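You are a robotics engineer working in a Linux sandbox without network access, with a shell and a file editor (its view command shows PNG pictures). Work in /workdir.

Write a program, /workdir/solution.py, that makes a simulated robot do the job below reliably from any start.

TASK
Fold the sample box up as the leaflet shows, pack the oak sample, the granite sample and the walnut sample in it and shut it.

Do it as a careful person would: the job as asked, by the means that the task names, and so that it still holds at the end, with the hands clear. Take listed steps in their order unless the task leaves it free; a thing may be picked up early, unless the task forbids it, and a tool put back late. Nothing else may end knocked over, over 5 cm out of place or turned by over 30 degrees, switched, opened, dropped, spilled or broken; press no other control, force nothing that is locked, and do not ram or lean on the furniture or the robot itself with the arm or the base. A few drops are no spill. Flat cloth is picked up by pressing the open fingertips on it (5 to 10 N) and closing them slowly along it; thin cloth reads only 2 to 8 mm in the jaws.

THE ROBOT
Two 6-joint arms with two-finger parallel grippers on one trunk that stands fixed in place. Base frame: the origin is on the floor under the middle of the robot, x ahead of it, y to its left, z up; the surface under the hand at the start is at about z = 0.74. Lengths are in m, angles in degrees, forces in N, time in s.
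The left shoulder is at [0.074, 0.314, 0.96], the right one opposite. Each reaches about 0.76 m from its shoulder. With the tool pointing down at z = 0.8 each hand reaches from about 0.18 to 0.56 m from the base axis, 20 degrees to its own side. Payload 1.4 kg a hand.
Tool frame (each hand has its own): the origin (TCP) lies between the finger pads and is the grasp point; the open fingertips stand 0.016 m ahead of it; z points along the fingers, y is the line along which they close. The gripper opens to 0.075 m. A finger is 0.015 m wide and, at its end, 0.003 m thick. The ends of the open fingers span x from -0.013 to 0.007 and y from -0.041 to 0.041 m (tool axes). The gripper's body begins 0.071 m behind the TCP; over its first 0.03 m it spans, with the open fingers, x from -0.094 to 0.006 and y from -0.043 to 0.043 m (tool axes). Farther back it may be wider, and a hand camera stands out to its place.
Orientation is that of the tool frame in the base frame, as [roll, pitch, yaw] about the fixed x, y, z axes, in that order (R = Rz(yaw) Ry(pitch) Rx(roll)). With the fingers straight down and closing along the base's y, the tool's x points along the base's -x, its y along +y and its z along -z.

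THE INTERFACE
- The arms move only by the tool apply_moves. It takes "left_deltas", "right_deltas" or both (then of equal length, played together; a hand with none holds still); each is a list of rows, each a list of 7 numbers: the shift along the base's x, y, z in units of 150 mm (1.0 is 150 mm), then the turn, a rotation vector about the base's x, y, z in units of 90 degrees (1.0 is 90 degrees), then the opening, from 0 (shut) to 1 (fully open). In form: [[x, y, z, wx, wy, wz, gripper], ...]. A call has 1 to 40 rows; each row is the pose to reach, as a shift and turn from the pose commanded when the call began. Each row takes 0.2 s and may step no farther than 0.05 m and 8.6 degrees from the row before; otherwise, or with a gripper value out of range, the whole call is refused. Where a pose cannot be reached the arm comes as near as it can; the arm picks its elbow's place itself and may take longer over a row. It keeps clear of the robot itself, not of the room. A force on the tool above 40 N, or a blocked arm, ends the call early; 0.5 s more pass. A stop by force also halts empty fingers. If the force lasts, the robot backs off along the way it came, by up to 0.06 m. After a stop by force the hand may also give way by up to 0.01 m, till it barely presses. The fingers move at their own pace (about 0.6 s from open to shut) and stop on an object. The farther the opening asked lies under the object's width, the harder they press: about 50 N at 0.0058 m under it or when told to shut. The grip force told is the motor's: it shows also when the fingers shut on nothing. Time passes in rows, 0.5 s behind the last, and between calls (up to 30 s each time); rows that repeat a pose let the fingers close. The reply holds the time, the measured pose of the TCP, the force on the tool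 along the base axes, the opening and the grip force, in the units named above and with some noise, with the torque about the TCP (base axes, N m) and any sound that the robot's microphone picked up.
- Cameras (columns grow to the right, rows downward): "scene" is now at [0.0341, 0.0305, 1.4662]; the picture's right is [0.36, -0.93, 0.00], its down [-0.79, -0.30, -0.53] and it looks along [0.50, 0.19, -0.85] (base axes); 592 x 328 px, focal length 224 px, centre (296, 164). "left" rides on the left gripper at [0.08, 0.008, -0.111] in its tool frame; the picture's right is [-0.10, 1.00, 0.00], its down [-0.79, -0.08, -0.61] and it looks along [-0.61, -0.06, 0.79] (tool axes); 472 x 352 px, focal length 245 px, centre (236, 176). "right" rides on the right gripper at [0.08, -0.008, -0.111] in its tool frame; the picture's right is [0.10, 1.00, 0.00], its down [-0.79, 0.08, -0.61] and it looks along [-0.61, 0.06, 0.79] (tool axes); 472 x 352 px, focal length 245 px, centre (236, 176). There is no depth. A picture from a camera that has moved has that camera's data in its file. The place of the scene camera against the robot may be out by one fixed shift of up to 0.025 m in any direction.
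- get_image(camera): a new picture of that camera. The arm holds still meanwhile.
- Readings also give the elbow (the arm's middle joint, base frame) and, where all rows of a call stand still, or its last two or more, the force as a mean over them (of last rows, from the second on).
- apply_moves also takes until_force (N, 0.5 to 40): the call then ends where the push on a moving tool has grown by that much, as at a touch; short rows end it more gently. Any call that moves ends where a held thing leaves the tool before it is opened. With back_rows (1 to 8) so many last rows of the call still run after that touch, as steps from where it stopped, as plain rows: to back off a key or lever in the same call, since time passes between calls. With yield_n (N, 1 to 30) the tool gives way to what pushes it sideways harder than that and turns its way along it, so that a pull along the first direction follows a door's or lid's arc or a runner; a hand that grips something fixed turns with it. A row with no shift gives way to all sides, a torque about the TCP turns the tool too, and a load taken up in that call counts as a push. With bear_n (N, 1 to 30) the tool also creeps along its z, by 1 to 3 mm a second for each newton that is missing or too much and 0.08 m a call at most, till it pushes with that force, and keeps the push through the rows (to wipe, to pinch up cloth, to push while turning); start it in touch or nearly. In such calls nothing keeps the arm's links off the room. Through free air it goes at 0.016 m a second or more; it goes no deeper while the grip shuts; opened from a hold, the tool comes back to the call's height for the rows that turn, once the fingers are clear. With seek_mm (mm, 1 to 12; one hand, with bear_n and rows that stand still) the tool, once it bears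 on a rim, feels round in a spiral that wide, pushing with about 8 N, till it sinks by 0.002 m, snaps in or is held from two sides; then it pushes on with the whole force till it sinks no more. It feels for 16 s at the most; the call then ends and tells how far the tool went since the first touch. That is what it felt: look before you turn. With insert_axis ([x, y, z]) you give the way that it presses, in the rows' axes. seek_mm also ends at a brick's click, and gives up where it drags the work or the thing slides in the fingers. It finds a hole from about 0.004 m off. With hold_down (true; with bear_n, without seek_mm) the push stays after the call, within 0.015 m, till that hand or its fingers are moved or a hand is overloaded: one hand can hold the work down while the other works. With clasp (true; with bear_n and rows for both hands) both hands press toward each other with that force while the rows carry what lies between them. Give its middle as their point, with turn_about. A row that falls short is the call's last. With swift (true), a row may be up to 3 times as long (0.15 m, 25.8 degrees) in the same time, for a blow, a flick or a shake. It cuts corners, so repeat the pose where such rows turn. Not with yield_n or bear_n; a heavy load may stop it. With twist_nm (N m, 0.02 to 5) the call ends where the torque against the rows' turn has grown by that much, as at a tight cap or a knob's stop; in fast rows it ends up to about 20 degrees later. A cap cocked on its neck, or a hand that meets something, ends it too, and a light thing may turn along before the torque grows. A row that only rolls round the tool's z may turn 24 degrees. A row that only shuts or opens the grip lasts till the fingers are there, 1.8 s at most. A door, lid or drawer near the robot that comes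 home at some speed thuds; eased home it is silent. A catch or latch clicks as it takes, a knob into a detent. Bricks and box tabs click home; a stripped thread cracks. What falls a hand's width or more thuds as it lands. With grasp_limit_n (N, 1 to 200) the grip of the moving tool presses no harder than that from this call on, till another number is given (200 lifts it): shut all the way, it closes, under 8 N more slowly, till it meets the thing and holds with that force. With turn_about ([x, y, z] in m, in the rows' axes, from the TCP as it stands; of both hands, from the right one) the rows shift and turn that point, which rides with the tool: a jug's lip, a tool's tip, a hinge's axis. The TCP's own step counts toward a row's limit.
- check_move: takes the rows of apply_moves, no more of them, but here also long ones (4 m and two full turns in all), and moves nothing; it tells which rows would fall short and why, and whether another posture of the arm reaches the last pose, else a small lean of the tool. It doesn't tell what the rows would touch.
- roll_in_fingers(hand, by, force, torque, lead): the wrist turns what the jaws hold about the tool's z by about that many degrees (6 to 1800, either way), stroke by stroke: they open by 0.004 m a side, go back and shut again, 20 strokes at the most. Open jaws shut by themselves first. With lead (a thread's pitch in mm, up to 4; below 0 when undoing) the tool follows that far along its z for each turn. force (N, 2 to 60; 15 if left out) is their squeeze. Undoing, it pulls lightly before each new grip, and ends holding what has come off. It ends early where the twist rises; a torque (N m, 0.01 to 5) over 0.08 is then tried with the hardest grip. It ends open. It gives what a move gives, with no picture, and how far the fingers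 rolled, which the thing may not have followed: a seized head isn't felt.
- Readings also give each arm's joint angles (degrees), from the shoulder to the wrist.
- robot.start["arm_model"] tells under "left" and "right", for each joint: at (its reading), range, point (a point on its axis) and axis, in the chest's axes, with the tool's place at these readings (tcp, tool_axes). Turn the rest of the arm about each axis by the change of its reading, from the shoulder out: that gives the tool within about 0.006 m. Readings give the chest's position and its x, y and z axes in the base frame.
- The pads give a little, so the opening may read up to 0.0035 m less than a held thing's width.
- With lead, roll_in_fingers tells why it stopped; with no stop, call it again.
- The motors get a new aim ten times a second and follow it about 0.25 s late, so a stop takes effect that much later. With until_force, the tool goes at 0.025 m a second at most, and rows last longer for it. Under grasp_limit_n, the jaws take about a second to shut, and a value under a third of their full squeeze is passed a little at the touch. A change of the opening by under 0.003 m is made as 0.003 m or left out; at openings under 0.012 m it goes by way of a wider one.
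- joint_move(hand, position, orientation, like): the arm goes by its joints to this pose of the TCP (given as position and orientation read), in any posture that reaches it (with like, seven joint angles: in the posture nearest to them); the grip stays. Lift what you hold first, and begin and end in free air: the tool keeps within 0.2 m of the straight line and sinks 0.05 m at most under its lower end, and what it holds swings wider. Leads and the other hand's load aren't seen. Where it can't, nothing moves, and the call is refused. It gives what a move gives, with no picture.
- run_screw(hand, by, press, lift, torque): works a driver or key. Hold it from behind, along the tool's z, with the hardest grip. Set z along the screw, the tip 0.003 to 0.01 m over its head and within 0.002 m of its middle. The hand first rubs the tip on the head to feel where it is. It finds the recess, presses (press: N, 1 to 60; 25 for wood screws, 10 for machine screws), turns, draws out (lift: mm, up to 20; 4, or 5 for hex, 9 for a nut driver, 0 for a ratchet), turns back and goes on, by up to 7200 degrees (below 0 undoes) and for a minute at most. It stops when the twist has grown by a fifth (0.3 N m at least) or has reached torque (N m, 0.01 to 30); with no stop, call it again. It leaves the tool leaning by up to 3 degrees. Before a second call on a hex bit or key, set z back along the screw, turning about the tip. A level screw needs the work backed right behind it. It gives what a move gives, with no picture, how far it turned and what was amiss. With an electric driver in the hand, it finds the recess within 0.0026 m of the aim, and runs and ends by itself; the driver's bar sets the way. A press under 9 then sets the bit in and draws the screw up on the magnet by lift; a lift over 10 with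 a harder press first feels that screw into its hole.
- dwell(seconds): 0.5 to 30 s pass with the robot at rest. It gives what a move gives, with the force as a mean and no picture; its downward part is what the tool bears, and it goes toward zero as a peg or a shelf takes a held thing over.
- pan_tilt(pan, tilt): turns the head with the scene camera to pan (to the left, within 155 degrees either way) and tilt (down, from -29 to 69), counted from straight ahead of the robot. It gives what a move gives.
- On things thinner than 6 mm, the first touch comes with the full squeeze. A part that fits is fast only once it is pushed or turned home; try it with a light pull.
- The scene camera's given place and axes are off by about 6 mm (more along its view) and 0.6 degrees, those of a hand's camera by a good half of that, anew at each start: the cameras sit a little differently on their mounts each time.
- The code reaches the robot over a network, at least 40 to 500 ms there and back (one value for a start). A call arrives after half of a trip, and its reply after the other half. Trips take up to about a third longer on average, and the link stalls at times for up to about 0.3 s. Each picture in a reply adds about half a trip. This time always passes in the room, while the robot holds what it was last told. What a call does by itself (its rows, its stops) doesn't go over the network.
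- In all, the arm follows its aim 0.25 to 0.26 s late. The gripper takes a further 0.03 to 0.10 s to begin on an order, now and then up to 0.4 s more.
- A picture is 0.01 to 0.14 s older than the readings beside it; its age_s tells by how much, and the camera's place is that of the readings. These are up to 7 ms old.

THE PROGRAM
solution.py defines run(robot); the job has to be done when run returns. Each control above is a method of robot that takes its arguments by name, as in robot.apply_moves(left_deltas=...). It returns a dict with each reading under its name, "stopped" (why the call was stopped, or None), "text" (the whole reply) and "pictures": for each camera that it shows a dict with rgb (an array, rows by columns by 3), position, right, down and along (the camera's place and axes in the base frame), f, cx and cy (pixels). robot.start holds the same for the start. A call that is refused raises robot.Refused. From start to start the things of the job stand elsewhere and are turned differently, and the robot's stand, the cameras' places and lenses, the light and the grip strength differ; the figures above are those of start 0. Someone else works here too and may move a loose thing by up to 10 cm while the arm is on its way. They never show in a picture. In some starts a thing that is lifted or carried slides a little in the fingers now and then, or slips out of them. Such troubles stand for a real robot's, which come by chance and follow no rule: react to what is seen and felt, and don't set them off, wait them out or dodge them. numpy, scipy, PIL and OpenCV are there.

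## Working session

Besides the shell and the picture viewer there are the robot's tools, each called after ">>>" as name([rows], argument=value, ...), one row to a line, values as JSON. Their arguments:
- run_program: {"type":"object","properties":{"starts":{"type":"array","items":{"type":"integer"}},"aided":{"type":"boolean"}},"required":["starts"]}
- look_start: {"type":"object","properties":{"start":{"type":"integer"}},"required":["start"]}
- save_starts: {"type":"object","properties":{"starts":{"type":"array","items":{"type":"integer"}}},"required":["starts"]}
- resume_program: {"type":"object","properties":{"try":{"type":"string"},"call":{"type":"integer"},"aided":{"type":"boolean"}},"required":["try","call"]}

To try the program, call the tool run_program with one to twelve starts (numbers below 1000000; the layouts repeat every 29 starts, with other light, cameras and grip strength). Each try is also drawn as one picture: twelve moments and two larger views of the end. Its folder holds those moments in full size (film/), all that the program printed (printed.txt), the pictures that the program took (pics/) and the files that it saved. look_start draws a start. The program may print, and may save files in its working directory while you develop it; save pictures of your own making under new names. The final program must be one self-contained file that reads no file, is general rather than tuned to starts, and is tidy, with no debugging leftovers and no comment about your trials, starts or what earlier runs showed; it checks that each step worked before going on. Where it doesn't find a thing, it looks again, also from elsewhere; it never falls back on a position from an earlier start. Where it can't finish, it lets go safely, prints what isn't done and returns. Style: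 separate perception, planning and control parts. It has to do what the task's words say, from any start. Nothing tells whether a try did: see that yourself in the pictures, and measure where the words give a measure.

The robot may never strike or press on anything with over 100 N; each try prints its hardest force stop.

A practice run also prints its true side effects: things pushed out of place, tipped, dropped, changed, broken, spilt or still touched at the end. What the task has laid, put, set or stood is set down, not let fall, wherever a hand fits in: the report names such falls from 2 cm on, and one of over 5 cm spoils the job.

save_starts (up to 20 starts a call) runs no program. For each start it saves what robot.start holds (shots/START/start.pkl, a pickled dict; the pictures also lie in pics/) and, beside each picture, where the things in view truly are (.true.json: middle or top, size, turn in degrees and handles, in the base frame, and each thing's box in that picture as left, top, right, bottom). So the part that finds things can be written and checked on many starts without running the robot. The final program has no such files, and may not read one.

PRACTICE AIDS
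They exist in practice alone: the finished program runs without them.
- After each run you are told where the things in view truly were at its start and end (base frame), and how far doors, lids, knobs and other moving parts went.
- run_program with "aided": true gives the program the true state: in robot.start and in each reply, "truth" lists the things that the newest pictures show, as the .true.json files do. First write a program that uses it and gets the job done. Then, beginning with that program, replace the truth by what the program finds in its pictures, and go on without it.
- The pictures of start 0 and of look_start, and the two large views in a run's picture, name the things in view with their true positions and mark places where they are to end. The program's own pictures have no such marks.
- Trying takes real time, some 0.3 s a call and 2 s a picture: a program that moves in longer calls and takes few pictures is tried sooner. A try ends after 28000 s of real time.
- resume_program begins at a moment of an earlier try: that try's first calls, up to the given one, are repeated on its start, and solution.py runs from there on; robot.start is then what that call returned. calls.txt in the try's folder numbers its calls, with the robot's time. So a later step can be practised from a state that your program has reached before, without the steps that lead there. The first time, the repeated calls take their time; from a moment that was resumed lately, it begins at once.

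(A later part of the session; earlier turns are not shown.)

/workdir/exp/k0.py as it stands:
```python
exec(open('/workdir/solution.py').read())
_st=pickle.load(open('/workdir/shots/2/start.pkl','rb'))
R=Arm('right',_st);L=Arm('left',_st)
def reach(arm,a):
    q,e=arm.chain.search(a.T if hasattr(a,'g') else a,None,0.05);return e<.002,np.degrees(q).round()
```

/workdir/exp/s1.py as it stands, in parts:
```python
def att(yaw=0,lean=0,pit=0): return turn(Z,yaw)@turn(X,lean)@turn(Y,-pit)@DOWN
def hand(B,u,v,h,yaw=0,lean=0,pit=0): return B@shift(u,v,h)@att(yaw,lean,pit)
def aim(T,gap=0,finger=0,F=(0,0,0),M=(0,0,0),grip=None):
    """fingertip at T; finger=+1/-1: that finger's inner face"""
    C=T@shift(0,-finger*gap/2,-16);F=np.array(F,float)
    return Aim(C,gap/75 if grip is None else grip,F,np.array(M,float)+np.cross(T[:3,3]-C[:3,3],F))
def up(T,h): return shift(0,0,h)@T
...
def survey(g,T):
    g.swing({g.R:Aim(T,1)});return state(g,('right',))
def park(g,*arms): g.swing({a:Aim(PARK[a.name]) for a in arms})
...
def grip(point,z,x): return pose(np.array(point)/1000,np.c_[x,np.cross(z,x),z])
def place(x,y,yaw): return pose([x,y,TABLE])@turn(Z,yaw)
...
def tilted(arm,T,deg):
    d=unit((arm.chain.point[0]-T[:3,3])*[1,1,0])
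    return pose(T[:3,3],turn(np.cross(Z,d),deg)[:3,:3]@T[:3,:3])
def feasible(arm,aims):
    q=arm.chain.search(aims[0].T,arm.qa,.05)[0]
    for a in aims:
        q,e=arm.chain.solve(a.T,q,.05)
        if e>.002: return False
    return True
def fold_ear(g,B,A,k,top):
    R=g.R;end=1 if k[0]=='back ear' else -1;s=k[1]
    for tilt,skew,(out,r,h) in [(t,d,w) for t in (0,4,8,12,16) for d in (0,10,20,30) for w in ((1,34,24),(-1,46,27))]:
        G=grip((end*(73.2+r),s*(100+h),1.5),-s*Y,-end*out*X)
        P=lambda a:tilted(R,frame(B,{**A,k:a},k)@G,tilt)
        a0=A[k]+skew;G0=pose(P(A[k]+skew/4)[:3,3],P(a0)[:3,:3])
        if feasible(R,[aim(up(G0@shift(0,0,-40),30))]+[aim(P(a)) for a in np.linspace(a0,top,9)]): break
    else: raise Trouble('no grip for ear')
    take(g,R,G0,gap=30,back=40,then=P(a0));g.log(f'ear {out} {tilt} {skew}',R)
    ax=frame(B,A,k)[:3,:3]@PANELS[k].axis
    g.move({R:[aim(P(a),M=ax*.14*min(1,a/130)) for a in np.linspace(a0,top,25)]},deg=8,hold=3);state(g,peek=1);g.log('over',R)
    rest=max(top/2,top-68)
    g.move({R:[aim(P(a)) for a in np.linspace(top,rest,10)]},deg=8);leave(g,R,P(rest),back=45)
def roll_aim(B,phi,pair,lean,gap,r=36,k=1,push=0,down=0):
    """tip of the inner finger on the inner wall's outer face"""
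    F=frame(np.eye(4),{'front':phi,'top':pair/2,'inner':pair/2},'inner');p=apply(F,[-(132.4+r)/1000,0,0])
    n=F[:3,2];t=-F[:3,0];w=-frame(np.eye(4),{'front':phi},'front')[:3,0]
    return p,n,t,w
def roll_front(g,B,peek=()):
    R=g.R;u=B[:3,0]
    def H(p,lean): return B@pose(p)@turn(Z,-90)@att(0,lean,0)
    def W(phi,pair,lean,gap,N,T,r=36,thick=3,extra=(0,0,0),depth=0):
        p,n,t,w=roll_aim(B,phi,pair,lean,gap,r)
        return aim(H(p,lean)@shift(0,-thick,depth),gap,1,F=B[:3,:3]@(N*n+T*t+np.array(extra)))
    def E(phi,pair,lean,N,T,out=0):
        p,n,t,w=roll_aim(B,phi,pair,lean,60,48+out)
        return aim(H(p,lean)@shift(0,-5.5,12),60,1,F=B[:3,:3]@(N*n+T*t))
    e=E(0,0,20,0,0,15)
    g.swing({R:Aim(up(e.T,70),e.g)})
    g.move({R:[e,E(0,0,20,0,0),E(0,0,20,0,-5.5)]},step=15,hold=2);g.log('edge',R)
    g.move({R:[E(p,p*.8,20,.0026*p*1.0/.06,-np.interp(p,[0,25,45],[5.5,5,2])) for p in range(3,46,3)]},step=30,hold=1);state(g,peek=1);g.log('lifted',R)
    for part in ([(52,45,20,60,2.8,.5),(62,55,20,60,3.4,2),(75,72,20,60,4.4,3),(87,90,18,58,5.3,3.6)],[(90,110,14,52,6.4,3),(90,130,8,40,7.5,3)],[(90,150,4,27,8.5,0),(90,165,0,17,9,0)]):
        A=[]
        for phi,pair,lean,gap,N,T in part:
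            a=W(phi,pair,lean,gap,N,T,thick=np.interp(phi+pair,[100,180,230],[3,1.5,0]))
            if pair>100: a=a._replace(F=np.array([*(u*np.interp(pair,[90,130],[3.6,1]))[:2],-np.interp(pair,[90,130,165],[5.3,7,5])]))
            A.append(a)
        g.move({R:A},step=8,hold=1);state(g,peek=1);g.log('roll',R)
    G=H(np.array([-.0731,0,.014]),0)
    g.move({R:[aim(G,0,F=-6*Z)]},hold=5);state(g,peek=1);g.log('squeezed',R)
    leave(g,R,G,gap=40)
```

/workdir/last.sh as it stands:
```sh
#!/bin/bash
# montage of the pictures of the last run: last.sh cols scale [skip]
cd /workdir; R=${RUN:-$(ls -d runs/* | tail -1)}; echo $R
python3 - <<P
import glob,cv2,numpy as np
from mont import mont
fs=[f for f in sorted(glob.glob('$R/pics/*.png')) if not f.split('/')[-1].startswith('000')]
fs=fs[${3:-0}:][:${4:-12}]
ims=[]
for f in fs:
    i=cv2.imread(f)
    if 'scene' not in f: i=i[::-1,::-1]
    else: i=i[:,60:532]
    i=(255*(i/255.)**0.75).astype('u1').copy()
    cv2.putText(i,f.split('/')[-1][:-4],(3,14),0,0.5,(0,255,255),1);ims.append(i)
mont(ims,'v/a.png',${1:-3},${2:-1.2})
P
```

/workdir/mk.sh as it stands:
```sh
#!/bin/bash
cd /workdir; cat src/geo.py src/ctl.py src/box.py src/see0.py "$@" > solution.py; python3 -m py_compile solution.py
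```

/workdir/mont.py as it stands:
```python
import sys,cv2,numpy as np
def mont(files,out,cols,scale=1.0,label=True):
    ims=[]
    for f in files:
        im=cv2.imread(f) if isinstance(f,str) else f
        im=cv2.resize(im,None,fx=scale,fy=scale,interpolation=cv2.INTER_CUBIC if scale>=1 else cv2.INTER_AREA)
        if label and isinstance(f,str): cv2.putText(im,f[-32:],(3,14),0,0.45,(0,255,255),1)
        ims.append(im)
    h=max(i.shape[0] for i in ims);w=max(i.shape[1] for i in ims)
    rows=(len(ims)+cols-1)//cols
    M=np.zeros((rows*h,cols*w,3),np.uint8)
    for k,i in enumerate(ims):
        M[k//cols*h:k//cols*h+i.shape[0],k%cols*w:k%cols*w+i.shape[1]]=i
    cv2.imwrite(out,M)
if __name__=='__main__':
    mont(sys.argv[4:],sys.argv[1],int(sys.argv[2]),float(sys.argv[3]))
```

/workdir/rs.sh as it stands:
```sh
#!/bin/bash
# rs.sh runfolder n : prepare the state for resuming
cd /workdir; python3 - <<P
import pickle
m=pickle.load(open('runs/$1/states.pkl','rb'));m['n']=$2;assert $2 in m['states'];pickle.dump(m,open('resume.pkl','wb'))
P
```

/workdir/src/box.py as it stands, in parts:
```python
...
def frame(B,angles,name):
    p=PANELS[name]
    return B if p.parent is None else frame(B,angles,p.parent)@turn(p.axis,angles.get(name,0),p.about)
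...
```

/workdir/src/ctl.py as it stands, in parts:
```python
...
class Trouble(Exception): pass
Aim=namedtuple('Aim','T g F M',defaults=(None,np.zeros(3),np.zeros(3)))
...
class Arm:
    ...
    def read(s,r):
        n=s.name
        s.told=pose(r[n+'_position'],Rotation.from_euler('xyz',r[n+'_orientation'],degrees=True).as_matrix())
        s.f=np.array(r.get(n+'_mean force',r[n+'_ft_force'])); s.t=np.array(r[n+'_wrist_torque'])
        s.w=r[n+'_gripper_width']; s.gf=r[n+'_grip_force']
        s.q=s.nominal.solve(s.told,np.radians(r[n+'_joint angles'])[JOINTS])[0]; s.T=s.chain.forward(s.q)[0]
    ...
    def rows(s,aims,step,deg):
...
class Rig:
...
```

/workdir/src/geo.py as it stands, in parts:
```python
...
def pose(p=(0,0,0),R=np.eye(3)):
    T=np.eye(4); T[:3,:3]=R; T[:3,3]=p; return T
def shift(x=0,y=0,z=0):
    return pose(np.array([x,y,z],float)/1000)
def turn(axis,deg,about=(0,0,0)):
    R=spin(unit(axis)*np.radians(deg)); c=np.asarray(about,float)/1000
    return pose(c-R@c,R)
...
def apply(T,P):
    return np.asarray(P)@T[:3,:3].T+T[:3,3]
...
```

>>> resume_program(try="040_start2", call=127, aided=true)

```text
start 2: the program ran to its end; ended at 274 s after 6 calls; force stops 0; side effects: sample box lid is still touched; picture: runs/041_start2/film.png
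truly, at the start (base frame, m): sample box middle [0.454, -0.297, 0.741], turned -126.0 degrees; oak sample middle [0.657, 0.135, 0.758], turned -178.0 degrees; sample box inside top [0.456, -0.298, 0.743], turned -126.0 degrees; granite sample middle [0.661, 0.029, 0.758], turned -178.0 degrees; walnut sample middle [0.665, -0.077, 0.758], turned -178.0 degrees; orange work t-shirt middle [0.437, 0.073, 0.751], its own corners (two of the hem, then the upper outer ends) [[0.392, 0.23, 0.749], [0.484, 0.23, 0.75], [0.537, 0.128, 0.75], [0.336, 0.128, 0.75]], the middle of its top edge [0.437, 0.256, 0.742], 28% lying open; sample box inner wall middle [0.328, -0.204, 0.741], turned to -0.0 degrees (shut 90.0, open 0.0); sample box wall top middle [0.35, -0.22, 0.741], turned to -0.0 degrees (shut 90.0, open 0.0); sample box front wall middle [0.373, -0.236, 0.741], turned to -0.0 degrees (shut 90.0, open 0.0); sample box right front ear middle [0.297, -0.337, 0.741], turned to -0.0 degrees (shut 90.0, open 0.0); sample box left front ear middle [0.447, -0.134, 0.741], turned to -0.0 degrees (shut 90.0, open 0.0); sample box right side middle [0.379, -0.398, 0.741], turned to 0.0 degrees (shut 90.0, open 0.0); sample box left side middle [0.529, -0.195, 0.741], turned to 0.0 degrees (shut 90.0, open 0.0); sample box back wall middle [0.536, -0.357, 0.741], turned to -0.0 degrees (shut 90.0, open 0.0); sample box right back ear middle [0.461, -0.458, 0.741], turned to 0.0 degrees (shut 90.0, open 0.0); sample box left back ear middle [0.61, -0.255, 0.741], turned to 0.0 degrees (shut 90.0, open 0.0)
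truly, at the end (base frame, m): sample box middle [0.338, -0.419, 0.742], turned -4.0 degrees; oak sample middle [0.657, 0.135, 0.758], turned -178.0 degrees; sample box inside top [0.338, -0.417, 0.743], turned -4.0 degrees; granite sample middle [0.661, 0.029, 0.758], turned -178.0 degrees; walnut sample middle [0.665, -0.077, 0.758], turned -178.0 degrees; sample box lid flap middle [0.358, -0.131, 0.742], turned to 0.3 degrees (shut 90.0, open 0.0); sample box lid middle [0.351, -0.222, 0.741], turned to 0.0 degrees (shut 90.0, open 0.0); sample box right front ear middle [0.41, -0.505, 0.771], turned to 74.9 degrees (shut 90.0, open 0.0); sample box right side middle [0.443, -0.426, 0.766], turned to 79.6 degrees (shut 90.0, open 0.0); sample box front wall middle [0.331, -0.52, 0.742], turned to 0.1 degrees (shut 90.0, open 0.0); sample box left lid wing middle [0.236, -0.211, 0.742], turned to 1.3 degrees (shut 90.0, open 0.0); sample box wall top middle [0.329, -0.548, 0.742], turned to -0.0 degrees (shut 90.0, open 0.0); sample box right lid wing middle [0.467, -0.227, 0.742], turned to 0.0 degrees (shut 90.0, open 0.0); sample box left front ear middle [0.254, -0.49, 0.772], turned to 84.4 degrees (shut 90.0, open 0.0); sample box right back ear middle [0.457, -0.327, 0.764], turned to -13.7 degrees (shut 90.0, open 0.0); sample box inner wall middle [0.327, -0.575, 0.742], turned to -0.0 degrees (shut 90.0, open 0.0)
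truly, parts that move: sample box inner wall turns from 90 (shut) to 0 (open) degrees: -0 at the start, -0 to -0 on the way, -0 at the end; sample box wall top turns from 90 (shut) to 0 (open) degrees: -0 at the start, -0 to -0 on the way, -0 at the end; sample box front wall turns from 90 (shut) to 0 (open) degrees: -0 at the start, -0 to 0.2 on the way, 0.1 at the end; sample box right front ear turns from 90 (shut) to 0 (open) degrees: -0 at the start, -13.6 to 137.9 on the way, 74.9 at the end; sample box left front ear turns from 90 (shut) to 0 (open) degrees: -0 at the start, -0 to 84.5 on the way, 84.4 at the end; sample box right side turns from 90 (shut) to 0 (open) degrees: 0 at the start, 0 to 84.4 on the way, 79.6 at the end; sample box left side turns from 90 (shut) to 0 (open) degrees: 0 at the start, 0 to 77.9 on the way, 77.9 at the end; sample box back wall turns from 90 (shut) to 0 (open) degrees: -0 at the start, -0.1 to 2.1 on the way, -0 at the end
[129] look: box [0.338, -0.419, 0.742] 86.0 t0 RFE=75 LFE=84 RS=80
[131] look: box [0.338, -0.419, 0.742] 86.0 t0 RFE=75 LFE=84 RS=80
[133] look: box [0.338, -0.419, 0.742] 86.0 t0 RFE=75 LFE=84 RS=80 RBE=-14
```

```bash
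cd /workdir; ./last.sh 3 1.1 0 3
```

```text
runs/041_start2
```

View /workdir/v/a.png

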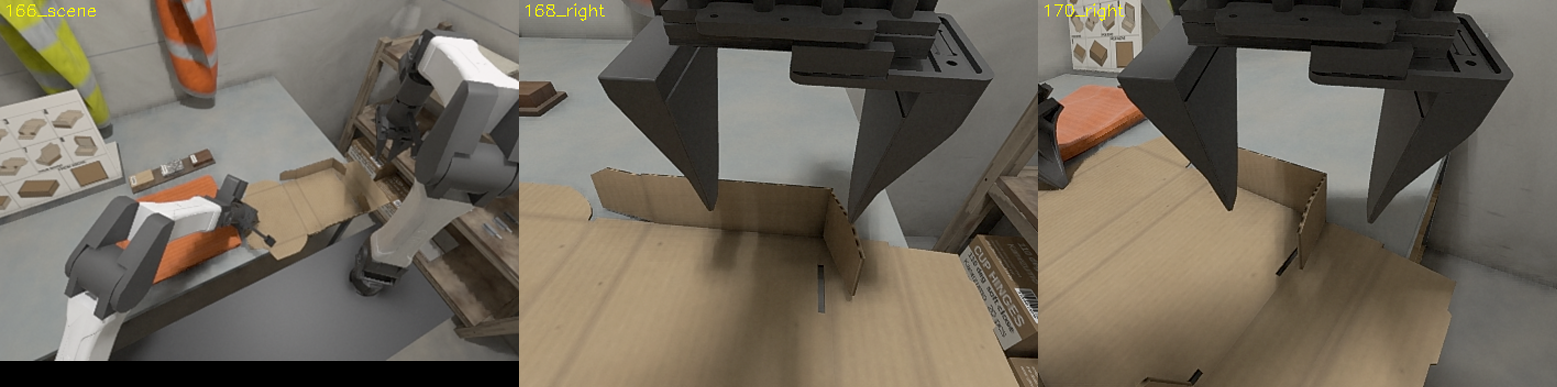

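```bash
cd /workdir; python3 - <<'P'
s=open('exp/s1.py').read()
a=s.index('def fold_ear');b=s.index('def roll_aim')
s=s[:a]+'''def fold_ear(g,B,A,k,top,r=42,h=27):
    R=g.R;end=1 if k[0]=='back ear' else -1;s=k[1]
    S=frame(B,A,('side',s));G=S@grip((end*73.2,s*(100+h),1.5),-s*Y,-end*X)   # x: along the wall into the tray
    finger=1 if G[:3,1]@S[:3,2]>0 else -1
    def P(e,tilt,clear=7,k=1):
        c,n=np.cos(np.radians(e)),np.sin(np.radians(e))
        along=-r*c-1.5*n;inward=r*n-1.5*c-np.interp(e,[60,95],[6,0])
        gap=max(inward+1.5+clear,4)
        f=k*.14*max(e-A[k0]+10,0)/130/(r/1000)*(n*G[:3,0]+c*S[:3,2]*np.interp(clear,[0,3],[c>0,1]))
        return aim(tilted(R,G@shift(along-7,finger*inward,0),tilt),gap,finger,F=f)
    k0=k
    for tilt in (0,4,8,12,16,20):
        first=P(A[k]-14,tilt,k=0)
        way=[P(e,tilt,np.interp(e,[110,140],[7,0])) for e in np.linspace(A[k],top,22)]
        if feasible(R,[Aim(up(first.T,45))]+way): break
    else: raise Trouble('no reach for ear')
    g.swing({R:Aim(up(first.T,45),first.g)});g.settle(R)
    g.move({R:[first]});g.log(f'ear {tilt}',R)
    g.move({R:way},hold=4);state(g,peek=1);g.log('over',R)
    back=[P(e,tilt,8,0) for e in np.linspace(top-10,80,6)]
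    g.move({R:back+[Aim(up(back[-1].T,45))]});R.bias=np.zeros(6)
'''+s[b:]
s=s.replace("def H(p,lean): return B@pose(p)@turn(Z,-90)@att(0,lean,0)","def H(p,lean): return B@pose(p)@turn(Z,-90)@att(0,lean,np.interp(lean,[0,20],[8,22]))")
s=s.replace("g.swing({R:Aim(up(e.T,70),e.g)})","g.swing({R:Aim(up(e.T,40),e.g)})")
open('exp/s1.py','w').write(s)
P
cat > exp/r.py <<'P'
def run(robot):
    g=Rig(robot);L,R=g.L,g.R
    B,A=state(g);A['front ear',-1]=-13.7
    for s in (1,-1):
        fold_ear(g,B,A,('front ear',s),165);B,A=survey(g,hand(B,-60,0,150,-90,0,10));g.log('ear done')
    roll_front(g,B);B,A=survey(g,hand(B,-60,0,150,-90,0,10));g.log('rolled')
P
./mk.sh exp/s1.py exp/r.py; ./rs.sh 039_start2 107
cat > exp/k1.py <<'P'
exec(open('/workdir/exp/k0.py').read())
class G:
    def __init__(s): s.R=R;s.L=L
    def swing(s,d,**k):
        for a,w in d.items(): r=a.swing(w);_,a.aim,a.qa,a.way=r[-1]
    def move(s,d,step=25,deg=7,**k):
        for a,w in d.items(): r=a.rows(w,step,deg);_,a.aim,a.qa,a.way=r[-1]
    def settle(s,*a): pass
    def log(s,t,*a): print(t,[(x.aim.T[:3,3].round(3),np.degrees(x.qa).round(),round(x.aim.g*75)) for x in a])
state=lambda *a,**k:None
g=G();B=place(.348,-.422,90);A={('side',1):78,('side',-1):84,('front ear',1):-10,('front ear',-1):-14}
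for s in (1,-1): fold_ear(g,B,A,('front ear',s),165)
roll_front(g,B)
P
python3 exp/k1.py
```

```text
ear 0 [(array([ 0.212, -0.54 ,  0.777]), array([-68.,  25., 126.,  24.,  79.,  23.]), 4)]
over [(array([ 0.243, -0.462,  0.783]), array([-54.,  15., 140.,  18.,  80.,  36.]), 14)]
ear 4 [(array([ 0.482, -0.538,  0.78 ]), array([-33.,  67.,  46.,  68.,  93.,  57.]), 4)]
over [(array([ 0.447, -0.462,  0.784]), array([-27.,  48.,  81.,  52.,  92.,  63.]), 14)]
edge [(array([ 0.347, -0.637,  0.731]), array([-56.,  63.,  67.,  53.,  61., -53.]), 60)]
lifted [(array([ 0.347, -0.58 ,  0.821]), array([-52.,  43.,  84.,  54.,  61., -48.]), 60)]
roll [(array([ 0.342, -0.494,  0.804]), array([-43.,  30., 109.,  37.,  63., -39.]), 58)]
roll [(array([ 0.344, -0.486,  0.784]), array([-36.,  30., 113.,  30.,  76., -34.]), 40)]
roll [(array([ 0.346, -0.489,  0.773]), array([-32.,  32., 113.,  28.,  86., -31.]), 17)]
squeezed [(array([ 0.346, -0.495,  0.77 ]), array([-32.,  33., 112.,  28.,  86., -32.]), 0)]
```

>>> resume_program(try="039_start2", call=107, aided=true)

```text
start 2: the program ran to its end; ended at 277 s after 33 calls; force stops 0; side effects: sample box lid is still touched; picture: runs/042_start2/film.png
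truly, at the start (base frame, m): sample box middle [0.454, -0.297, 0.741], turned -126.0 degrees; oak sample middle [0.657, 0.135, 0.758], turned -178.0 degrees; sample box inside top [0.456, -0.298, 0.743], turned -126.0 degrees; granite sample middle [0.661, 0.029, 0.758], turned -178.0 degrees; walnut sample middle [0.665, -0.077, 0.758], turned -178.0 degrees; orange work t-shirt middle [0.437, 0.073, 0.751], its own corners (two of the hem, then the upper outer ends) [[0.392, 0.23, 0.749], [0.484, 0.23, 0.75], [0.537, 0.128, 0.75], [0.336, 0.128, 0.75]], the middle of its top edge [0.437, 0.256, 0.742], 28% lying open; sample box inner wall middle [0.328, -0.204, 0.741], turned to -0.0 degrees (shut 90.0, open 0.0); sample box wall top middle [0.35, -0.22, 0.741], turned to -0.0 degrees (shut 90.0, open 0.0); sample box front wall middle [0.373, -0.236, 0.741], turned to -0.0 degrees (shut 90.0, open 0.0); sample box right front ear middle [0.297, -0.337, 0.741], turned to -0.0 degrees (shut 90.0, open 0.0); sample box left front ear middle [0.447, -0.134, 0.741], turned to -0.0 degrees (shut 90.0, open 0.0); sample box right side middle [0.379, -0.398, 0.741], turned to 0.0 degrees (shut 90.0, open 0.0); sample box left side middle [0.529, -0.195, 0.741], turned to 0.0 degrees (shut 90.0, open 0.0); sample box back wall middle [0.536, -0.357, 0.741], turned to -0.0 degrees (shut 90.0, open 0.0); sample box right back ear middle [0.461, -0.458, 0.741], turned to 0.0 degrees (shut 90.0, open 0.0); sample box left back ear middle [0.61, -0.255, 0.741], turned to 0.0 degrees (shut 90.0, open 0.0)
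truly, at the end (base frame, m): sample box middle [0.347, -0.422, 0.742], turned 0.0 degrees; oak sample middle [0.657, 0.135, 0.758], turned -178.0 degrees; sample box inside top [0.347, -0.421, 0.743], turned 0.0 degrees; granite sample middle [0.661, 0.029, 0.758], turned -178.0 degrees; walnut sample middle [0.665, -0.077, 0.758], turned -178.0 degrees; sample box lid flap middle [0.349, -0.133, 0.742], turned to 0.1 degrees (shut 90.0, open 0.0); sample box lid middle [0.349, -0.225, 0.741], turned to 0.0 degrees (shut 90.0, open 0.0); sample box inner wall middle [0.347, -0.523, 0.814], turned to 1.2 degrees (shut 90.0, open 0.0); sample box wall top middle [0.347, -0.525, 0.786], turned to 34.7 degrees (shut 90.0, open 0.0); sample box left lid wing middle [0.233, -0.221, 0.742], turned to 1.3 degrees (shut 90.0, open 0.0); sample box front wall middle [0.347, -0.512, 0.762], turned to 57.7 degrees (shut 90.0, open 0.0); sample box right lid wing middle [0.464, -0.223, 0.741], turned to 0.0 degrees (shut 90.0, open 0.0); sample box left front ear middle [0.267, -0.494, 0.773], turned to 91.3 degrees (shut 90.0, open 0.0); sample box right front ear middle [0.427, -0.495, 0.773], turned to 91.4 degrees (shut 90.0, open 0.0); sample box back wall middle [0.348, -0.321, 0.742], turned to -0.0 degrees (shut 90.0, open 0.0); sample box left side middle [0.239, -0.422, 0.765], turned to 74.2 degrees (shut 90.0, open 0.0)
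truly, parts that move: sample box inner wall turns from 90 (shut) to 0 (open) degrees: -0 at the start, -1.4 to 12.4 on the way, 1.2 at the end; sample box wall top turns from 90 (shut) to 0 (open) degrees: -0 at the start, -1.3 to 65.1 on the way, 34.7 at the end; sample box front wall turns from 90 (shut) to 0 (open) degrees: -0 at the start, -0.7 to 103 on the way, 57.7 at the end; sample box right front ear turns from 90 (shut) to 0 (open) degrees: -0 at the start, -13.7 to 169.7 on the way, 91.4 at the end; sample box left front ear turns from 90 (shut) to 0 (open) degrees: -0 at the start, -9.7 to 167.9 on the way, 91.3 at the end; sample box right side turns from 90 (shut) to 0 (open) degrees: 0 at the start, 0 to 84.3 on the way, 74 at the end; sample box left side turns from 90 (shut) to 0 (open) degrees: 0 at the start, 0 to 79.5 on the way, 74.2 at the end; sample box back wall turns from 90 (shut) to 0 (open) degrees: -0 at the start, -0 to 1.3 on the way, -0 at the end
[111] ear 0: box [0.348, -0.422, 0.742] 90.0 t0 LFE=-10 LS=79 LBE=-10 | r tip [-117  133   21] err [1 1 0] [0 0 0] F [1 1 1] w4
[113] over: box [0.349, -0.422, 0.742] 90.0 t0 LS=75 RBE=-14 LBE=-10 | r tip [-34 103  28] err [6 1 0] [ 0 -1  0] F [-2 -3 -1] w14
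[116] ear done: box [0.349, -0.422, 0.742] 90.0 t0 RFE=-14 LFE=91 RS=84 LS=74
[119] ear 4: box [0.349, -0.422, 0.742] 90.0 t0 RFE=-14 RS=84 LBE=-10 | r tip [-119 -133   24] err [-2  0  0] [0 1 0] F [-3 -3  2] w4
[121] over: box [0.347, -0.422, 0.742] 90.0 t0 RFE=170 RS=83 RBE=-14 | r tip [-29 -98  28] err [10  1  0] [ 0 -2  0] F [2 6 1] w14
[124] ear done: box [0.347, -0.422, 0.742] 90.0 t0 RFE=91 LFE=91 RS=80
[126] edge: box [0.347, -0.422, 0.744] 90.0 t1 RFE=91 LFE=91 LBE=-10 | r tip [-205   -3  -23] err [ 5  1 -1] [ 0 -1  0] F [-6  1 -2] w59
[128] lifted: box [0.347, -0.422, 0.743] 90.0 t1 IW=10 WT=11 FW=45 RFE=91 LFE=91 LBE=-10 | r tip [-161   -3   62] err [-8  1 -5] [0 2 0] F [-7 -3 -1] w60
[130] roll: box [0.347, -0.422, 0.741] 90.0 t0 IW=12 WT=52 FW=102 RFE=148 LFE=140 RS=73 LS=71 | r tip [-64  -2  52] err [ 4 -2  2] [-1 -1  0] F [-7 -1  5] w60
[132] roll: box [0.347, -0.422, 0.741] 90.0 t0 IW=12 WT=56 FW=103 RFE=147 LFE=146 RS=71 LS=72 | r tip [-56  -2  53] err [ 5 -2 25] [-1 -3 -1] F [-4  3 24] w41
[134] roll: box [0.347, -0.422, 0.741] 90.0 t0 IW=8 WT=61 FW=103 RFE=149 LFE=150 RS=73 LS=72 | r tip [-51  -2  53] err [15 -2 35] [-1 -4 -1] F [ 4  4 30] w17
[136] squeezed: box [0.347, -0.422, 0.741] 90.0 t0 IW=8 WT=64 FW=102 RFE=152 LFE=152 RS=74 LS=74 | r tip [-46   0  51] err [26  0 37] [ 0 -6 -1] F [ 8  2 31] w0
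[140] rolled: box [0.347, -0.422, 0.742] 90.0 t0 WT=35 FW=58 RFE=91 LFE=91 LS=74
```

```bash
cd /workdir; cat >> exp/s1.py <<'P'
def press_side(g,B,s,a0,top,force):
    R=g.R;inward=-s*B[:3,1]
    def P(a,k=1,off=0):
        S=frame(B,{('side',s):a},('side',s))
        if a<133: p=apply(S,[0,s*.1505,0])-(.007+off/1000)*inward-.0075*Z
        else: p=apply(S,[0,s*.140,0])
        slant=np.interp(a,[125,150],[20,8]);M=np.interp(a,[a0,145,top],[0,.45,force*.038]) if top>146 else .0065*(a-a0)
        F=k*max(M,0)/((.049 if a<133 else .0385)*np.sin(np.radians(max(a-90+slant,12))))
        return aim(pose(p-.005*inward,B[:3,:3])@att(-90*s,0,0),30,F=F*(np.sin(np.radians(slant))*inward-np.cos(np.radians(slant))*Z))
    first=P(a0,0,6)
    g.swing({R:Aim(up(first.T,40),first.g)})
    g.move({R:[first]+[P(a) for a in np.linspace(a0,top,18)]},hold=3);state(g,peek=1);g.log('pressed',R)
    g.move({R:[P(a,k) for a,k in zip(np.linspace(top,90,9),[1,.7,.7,.7,.7,.6,.5,.3,0])]+[P(85,0,6),Aim(up(P(85,0,6).T,40))]})
P
cat > exp/r.py <<'P'
def run(robot):
    g=Rig(robot);L,R=g.L,g.R
    B,A=state(g)
    for s,top,F in ((-1,155,14),(-1,162,18),(1,160,16),(1,168,22)):
        press_side(g,B,s,A['side',s],top,F);park(g,R);B,A=state(g);g.log('rest')
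P
./mk.sh exp/s1.py exp/r.py; ./rs.sh 038_start2 96
```

```text
(no output)
```

>>> resume_program(try="038_start2", call=96, aided=true)

```text
start 2: the program crashed; ended at 233 s after 13 calls; force stops 0; side effects: none; picture: runs/043_start2/film.png
truly, at the start (base frame, m): sample box middle [0.454, -0.297, 0.741], turned -126.0 degrees; oak sample middle [0.657, 0.135, 0.758], turned -178.0 degrees; sample box inside top [0.456, -0.298, 0.743], turned -126.0 degrees; granite sample middle [0.661, 0.029, 0.758], turned -178.0 degrees; walnut sample middle [0.665, -0.077, 0.758], turned -178.0 degrees; orange work t-shirt middle [0.437, 0.073, 0.751], its own corners (two of the hem, then the upper outer ends) [[0.392, 0.23, 0.749], [0.484, 0.23, 0.75], [0.537, 0.128, 0.75], [0.336, 0.128, 0.75]], the middle of its top edge [0.437, 0.256, 0.742], 28% lying open; sample box inner wall middle [0.328, -0.204, 0.741], turned to -0.0 degrees (shut 90.0, open 0.0); sample box wall top middle [0.35, -0.22, 0.741], turned to -0.0 degrees (shut 90.0, open 0.0); sample box front wall middle [0.373, -0.236, 0.741], turned to -0.0 degrees (shut 90.0, open 0.0); sample box right front ear middle [0.297, -0.337, 0.741], turned to -0.0 degrees (shut 90.0, open 0.0); sample box left front ear middle [0.447, -0.134, 0.741], turned to -0.0 degrees (shut 90.0, open 0.0); sample box right side middle [0.379, -0.398, 0.741], turned to 0.0 degrees (shut 90.0, open 0.0); sample box left side middle [0.529, -0.195, 0.741], turned to 0.0 degrees (shut 90.0, open 0.0); sample box back wall middle [0.536, -0.357, 0.741], turned to -0.0 degrees (shut 90.0, open 0.0); sample box right back ear middle [0.461, -0.458, 0.741], turned to 0.0 degrees (shut 90.0, open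 0.0); sample box left back ear middle [0.61, -0.255, 0.741], turned to 0.0 degrees (shut 90.0, open 0.0)
truly, at the end (base frame, m): sample box middle [0.41, -0.186, 0.742], turned -110.0 degrees; oak sample middle [0.658, 0.136, 0.758], turned -178.0 degrees; sample box inside top [0.411, -0.187, 0.743], turned -110.0 degrees; granite sample middle [0.662, 0.03, 0.758], turned -178.0 degrees; walnut sample middle [0.667, -0.076, 0.758], turned -178.0 degrees; sample box right front ear middle [0.276, -0.255, 0.765], turned to -13.3 degrees (shut 90.0, open 0.0); sample box right side middle [0.374, -0.283, 0.766], turned to 84.6 degrees (shut 90.0, open 0.0); sample box right back ear middle [0.465, -0.324, 0.765], turned to -13.8 degrees (shut 90.0, open 0.0); orange work t-shirt middle [0.438, 0.075, 0.751], its own corners (two of the hem, then the upper outer ends) [[0.392, 0.23, 0.748], [0.484, 0.231, 0.75], [0.537, 0.128, 0.75], [0.337, 0.128, 0.75]], the middle of its top edge [0.437, 0.256, 0.742], 27% lying open; sample box right lid wing middle [0.558, -0.364, 0.742], turned to -0.0 degrees (shut 90.0, open 0.0); sample box front wall middle [0.315, -0.151, 0.741], turned to -0.0 degrees (shut 90.0, open 0.0); sample box wall top middle [0.289, -0.141, 0.742], turned to 0.0 degrees (shut 90.0, open 0.0); sample box inner wall middle [0.263, -0.132, 0.742], turned to -0.0 degrees (shut 90.0, open 0.0); sample box back wall middle [0.505, -0.221, 0.742], turned to 0.1 degrees (shut 90.0, open 0.0); sample box left front ear middle [0.351, -0.05, 0.765], turned to -1.3 degrees (shut 90.0, open 0.0)
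truly, parts that move: sample box inner wall turns from 90 (shut) to 0 (open) degrees: -0 at the start, -0 to -0 on the way, -0 at the end; sample box wall top turns from 90 (shut) to 0 (open) degrees: -0 at the start, -0 to -0 on the way, 0 at the end; sample box front wall turns from 90 (shut) to 0 (open) degrees: -0 at the start, -0 to 0.2 on the way, -0 at the end; sample box right front ear turns from 90 (shut) to 0 (open) degrees: -0 at the start, -13.7 to -0 on the way, -13.3 at the end; sample box left front ear turns from 90 (shut) to 0 (open) degrees: -0 at the start, -9.7 to -0 on the way, -1.3 at the end; sample box right side turns from 90 (shut) to 0 (open) degrees: 0 at the start, 0 to 133.6 on the way, 84.6 at the end; sample box left side turns from 90 (shut) to 0 (open) degrees: 0 at the start, 0 to 79.5 on the way, 78.6 at the end; sample box back wall turns from 90 (shut) to 0 (open) degrees: -0 at the start, -0 to 0.1 on the way, 0.1 at the end
[100] pressed: box [0.407, -0.23, 0.741] -8.0 t0 RFE=-13 LFE=-10 RS=130 LS=79 RBE=-14 | r tip [-19 -61   1] err [-18  10 -18] [4 4 0] F [-2 -3  9] w30
[103] rest: box [0.41, -0.223, 0.742] -10.0 t0 RFE=-13 LFE=-9 RS=85 LS=79 RBE=-14
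[106] pressed: box [0.41, -0.18, 0.741] -22.0 t0 RFE=-13 RS=134 LS=79 RBE=-14 LBE=-10 | r tip [-19 -71   2] err [-18  -1 -13] [ 1  4 -1] F [-3 -6 13] w30
[109] rest: box [0.41, -0.186, 0.742] -20.0 t0 RFE=-13 RS=85 RBE=-14
Traceback (most recent call last):
  File "solution.py", line 538, in run
    press_side(g,B,s,A['side',s],top,F);park(g,R);B,A=state(g);g.log('rest')
    ~~~~~~~~~~^^^^^^^^^^^^^^^^^^^^^^^^^
  File "solution.py", line 531, in press_side
    g.swing({R:Aim(up(first.T,40),first.g)})
    ~~~~~~~^^^^^^^^^^^^^^^^^^^^^^^^^^^^^^^^^
  File "solution.py", line 181, in swing
    res=s.play({a:a.swing(w) for a,w in aims.items()},hold+bool(lost))
                  ~~~~~~~^^^
  File "solution.py", line 119, in swing
    if err>0.003: raise Trouble(f'{s.name} cannot reach {aim.T[:3,3]} {aim.T[:3,2]} q={np.degrees(q1).round()} err {err:.3f}')
                  ^^^^^^^^^^^^^^^^^^^^^^^^^^^^^^^^^^^^^^^^^^^^^^^^^^^^^^^^^^^^^^^^^^^^^^^^^^^^^^^^^^^^^^^^^^^^^^^^^^^^^^^^^^^^
<run_path>.Trouble: right cannot reach [ 0.461 -0.058  0.838] [ 0. -0. -1.] q=[ 27.  42.  80.  60.  91. 117.] err 0.067
```

```bash
cd /workdir; ls; ls exp src; cat mk.sh rs.sh last.sh; wc -l src/* exp/s1.py
```

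```text
__pycache__
exp
last.sh
mk.sh
mont.py
pics
resume.pkl
rs.sh
runs
shots
solution.py
src
start0
tab.py
v
exp:
c1.py
c2.py
e1.py
e10.py
e11.py
e12.py
e13.py
e14.py
e15.py
e2.py
e3.py
e4.py
e5.py
e6.py
e7.py
e8.py
e9.py
g1.py
k0.py
k1.py
lay.py
r.py
s1.py

src:
base.py
box.py
ctl.py
geo.py
mot.py
see0.py
#!/bin/bash
cd /workdir; cat src/geo.py src/ctl.py src/box.py src/see0.py "$@" > solution.py; python3 -m py_compile solution.py
#!/bin/bash
# rs.sh runfolder n : prepare the state for resuming
cd /workdir; python3 - <<P
import pickle
m=pickle.load(open('runs/$1/states.pkl','rb'));m['n']=$2;assert $2 in m['states'];pickle.dump(m,open('resume.pkl','wb'))
P
#!/bin/bash
# montage of the pictures of the last run: last.sh cols scale [skip]
cd /workdir; R=${RUN:-$(ls -d runs/* | tail -1)}; echo $R
python3 - <<P
import glob,cv2,numpy as np
from mont import mont
fs=[f for f in sorted(glob.glob('$R/pics/*.png')) if not f.split('/')[-1].startswith('000')]
fs=fs[${3:-0}:][:${4:-12}]
ims=[]
for f in fs:
    i=cv2.imread(f)
    if 'scene' not in f: i=i[::-1,::-1]
    else: i=i[:,60:532]
    i=(255*(i/255.)**0.75).astype('u1').copy()
    cv2.putText(i,f.split('/')[-1][:-4],(3,14),0,0.5,(0,255,255),1);ims.append(i)
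mont(ims,'v/a.png',${1:-3},${2:-1.2})
P
   41 src/base.py
   22 src/box.py
  132 src/ctl.py
   72 src/geo.py
   76 src/mot.py
  118 src/see0.py
  189 exp/s1.py
  650 total
```

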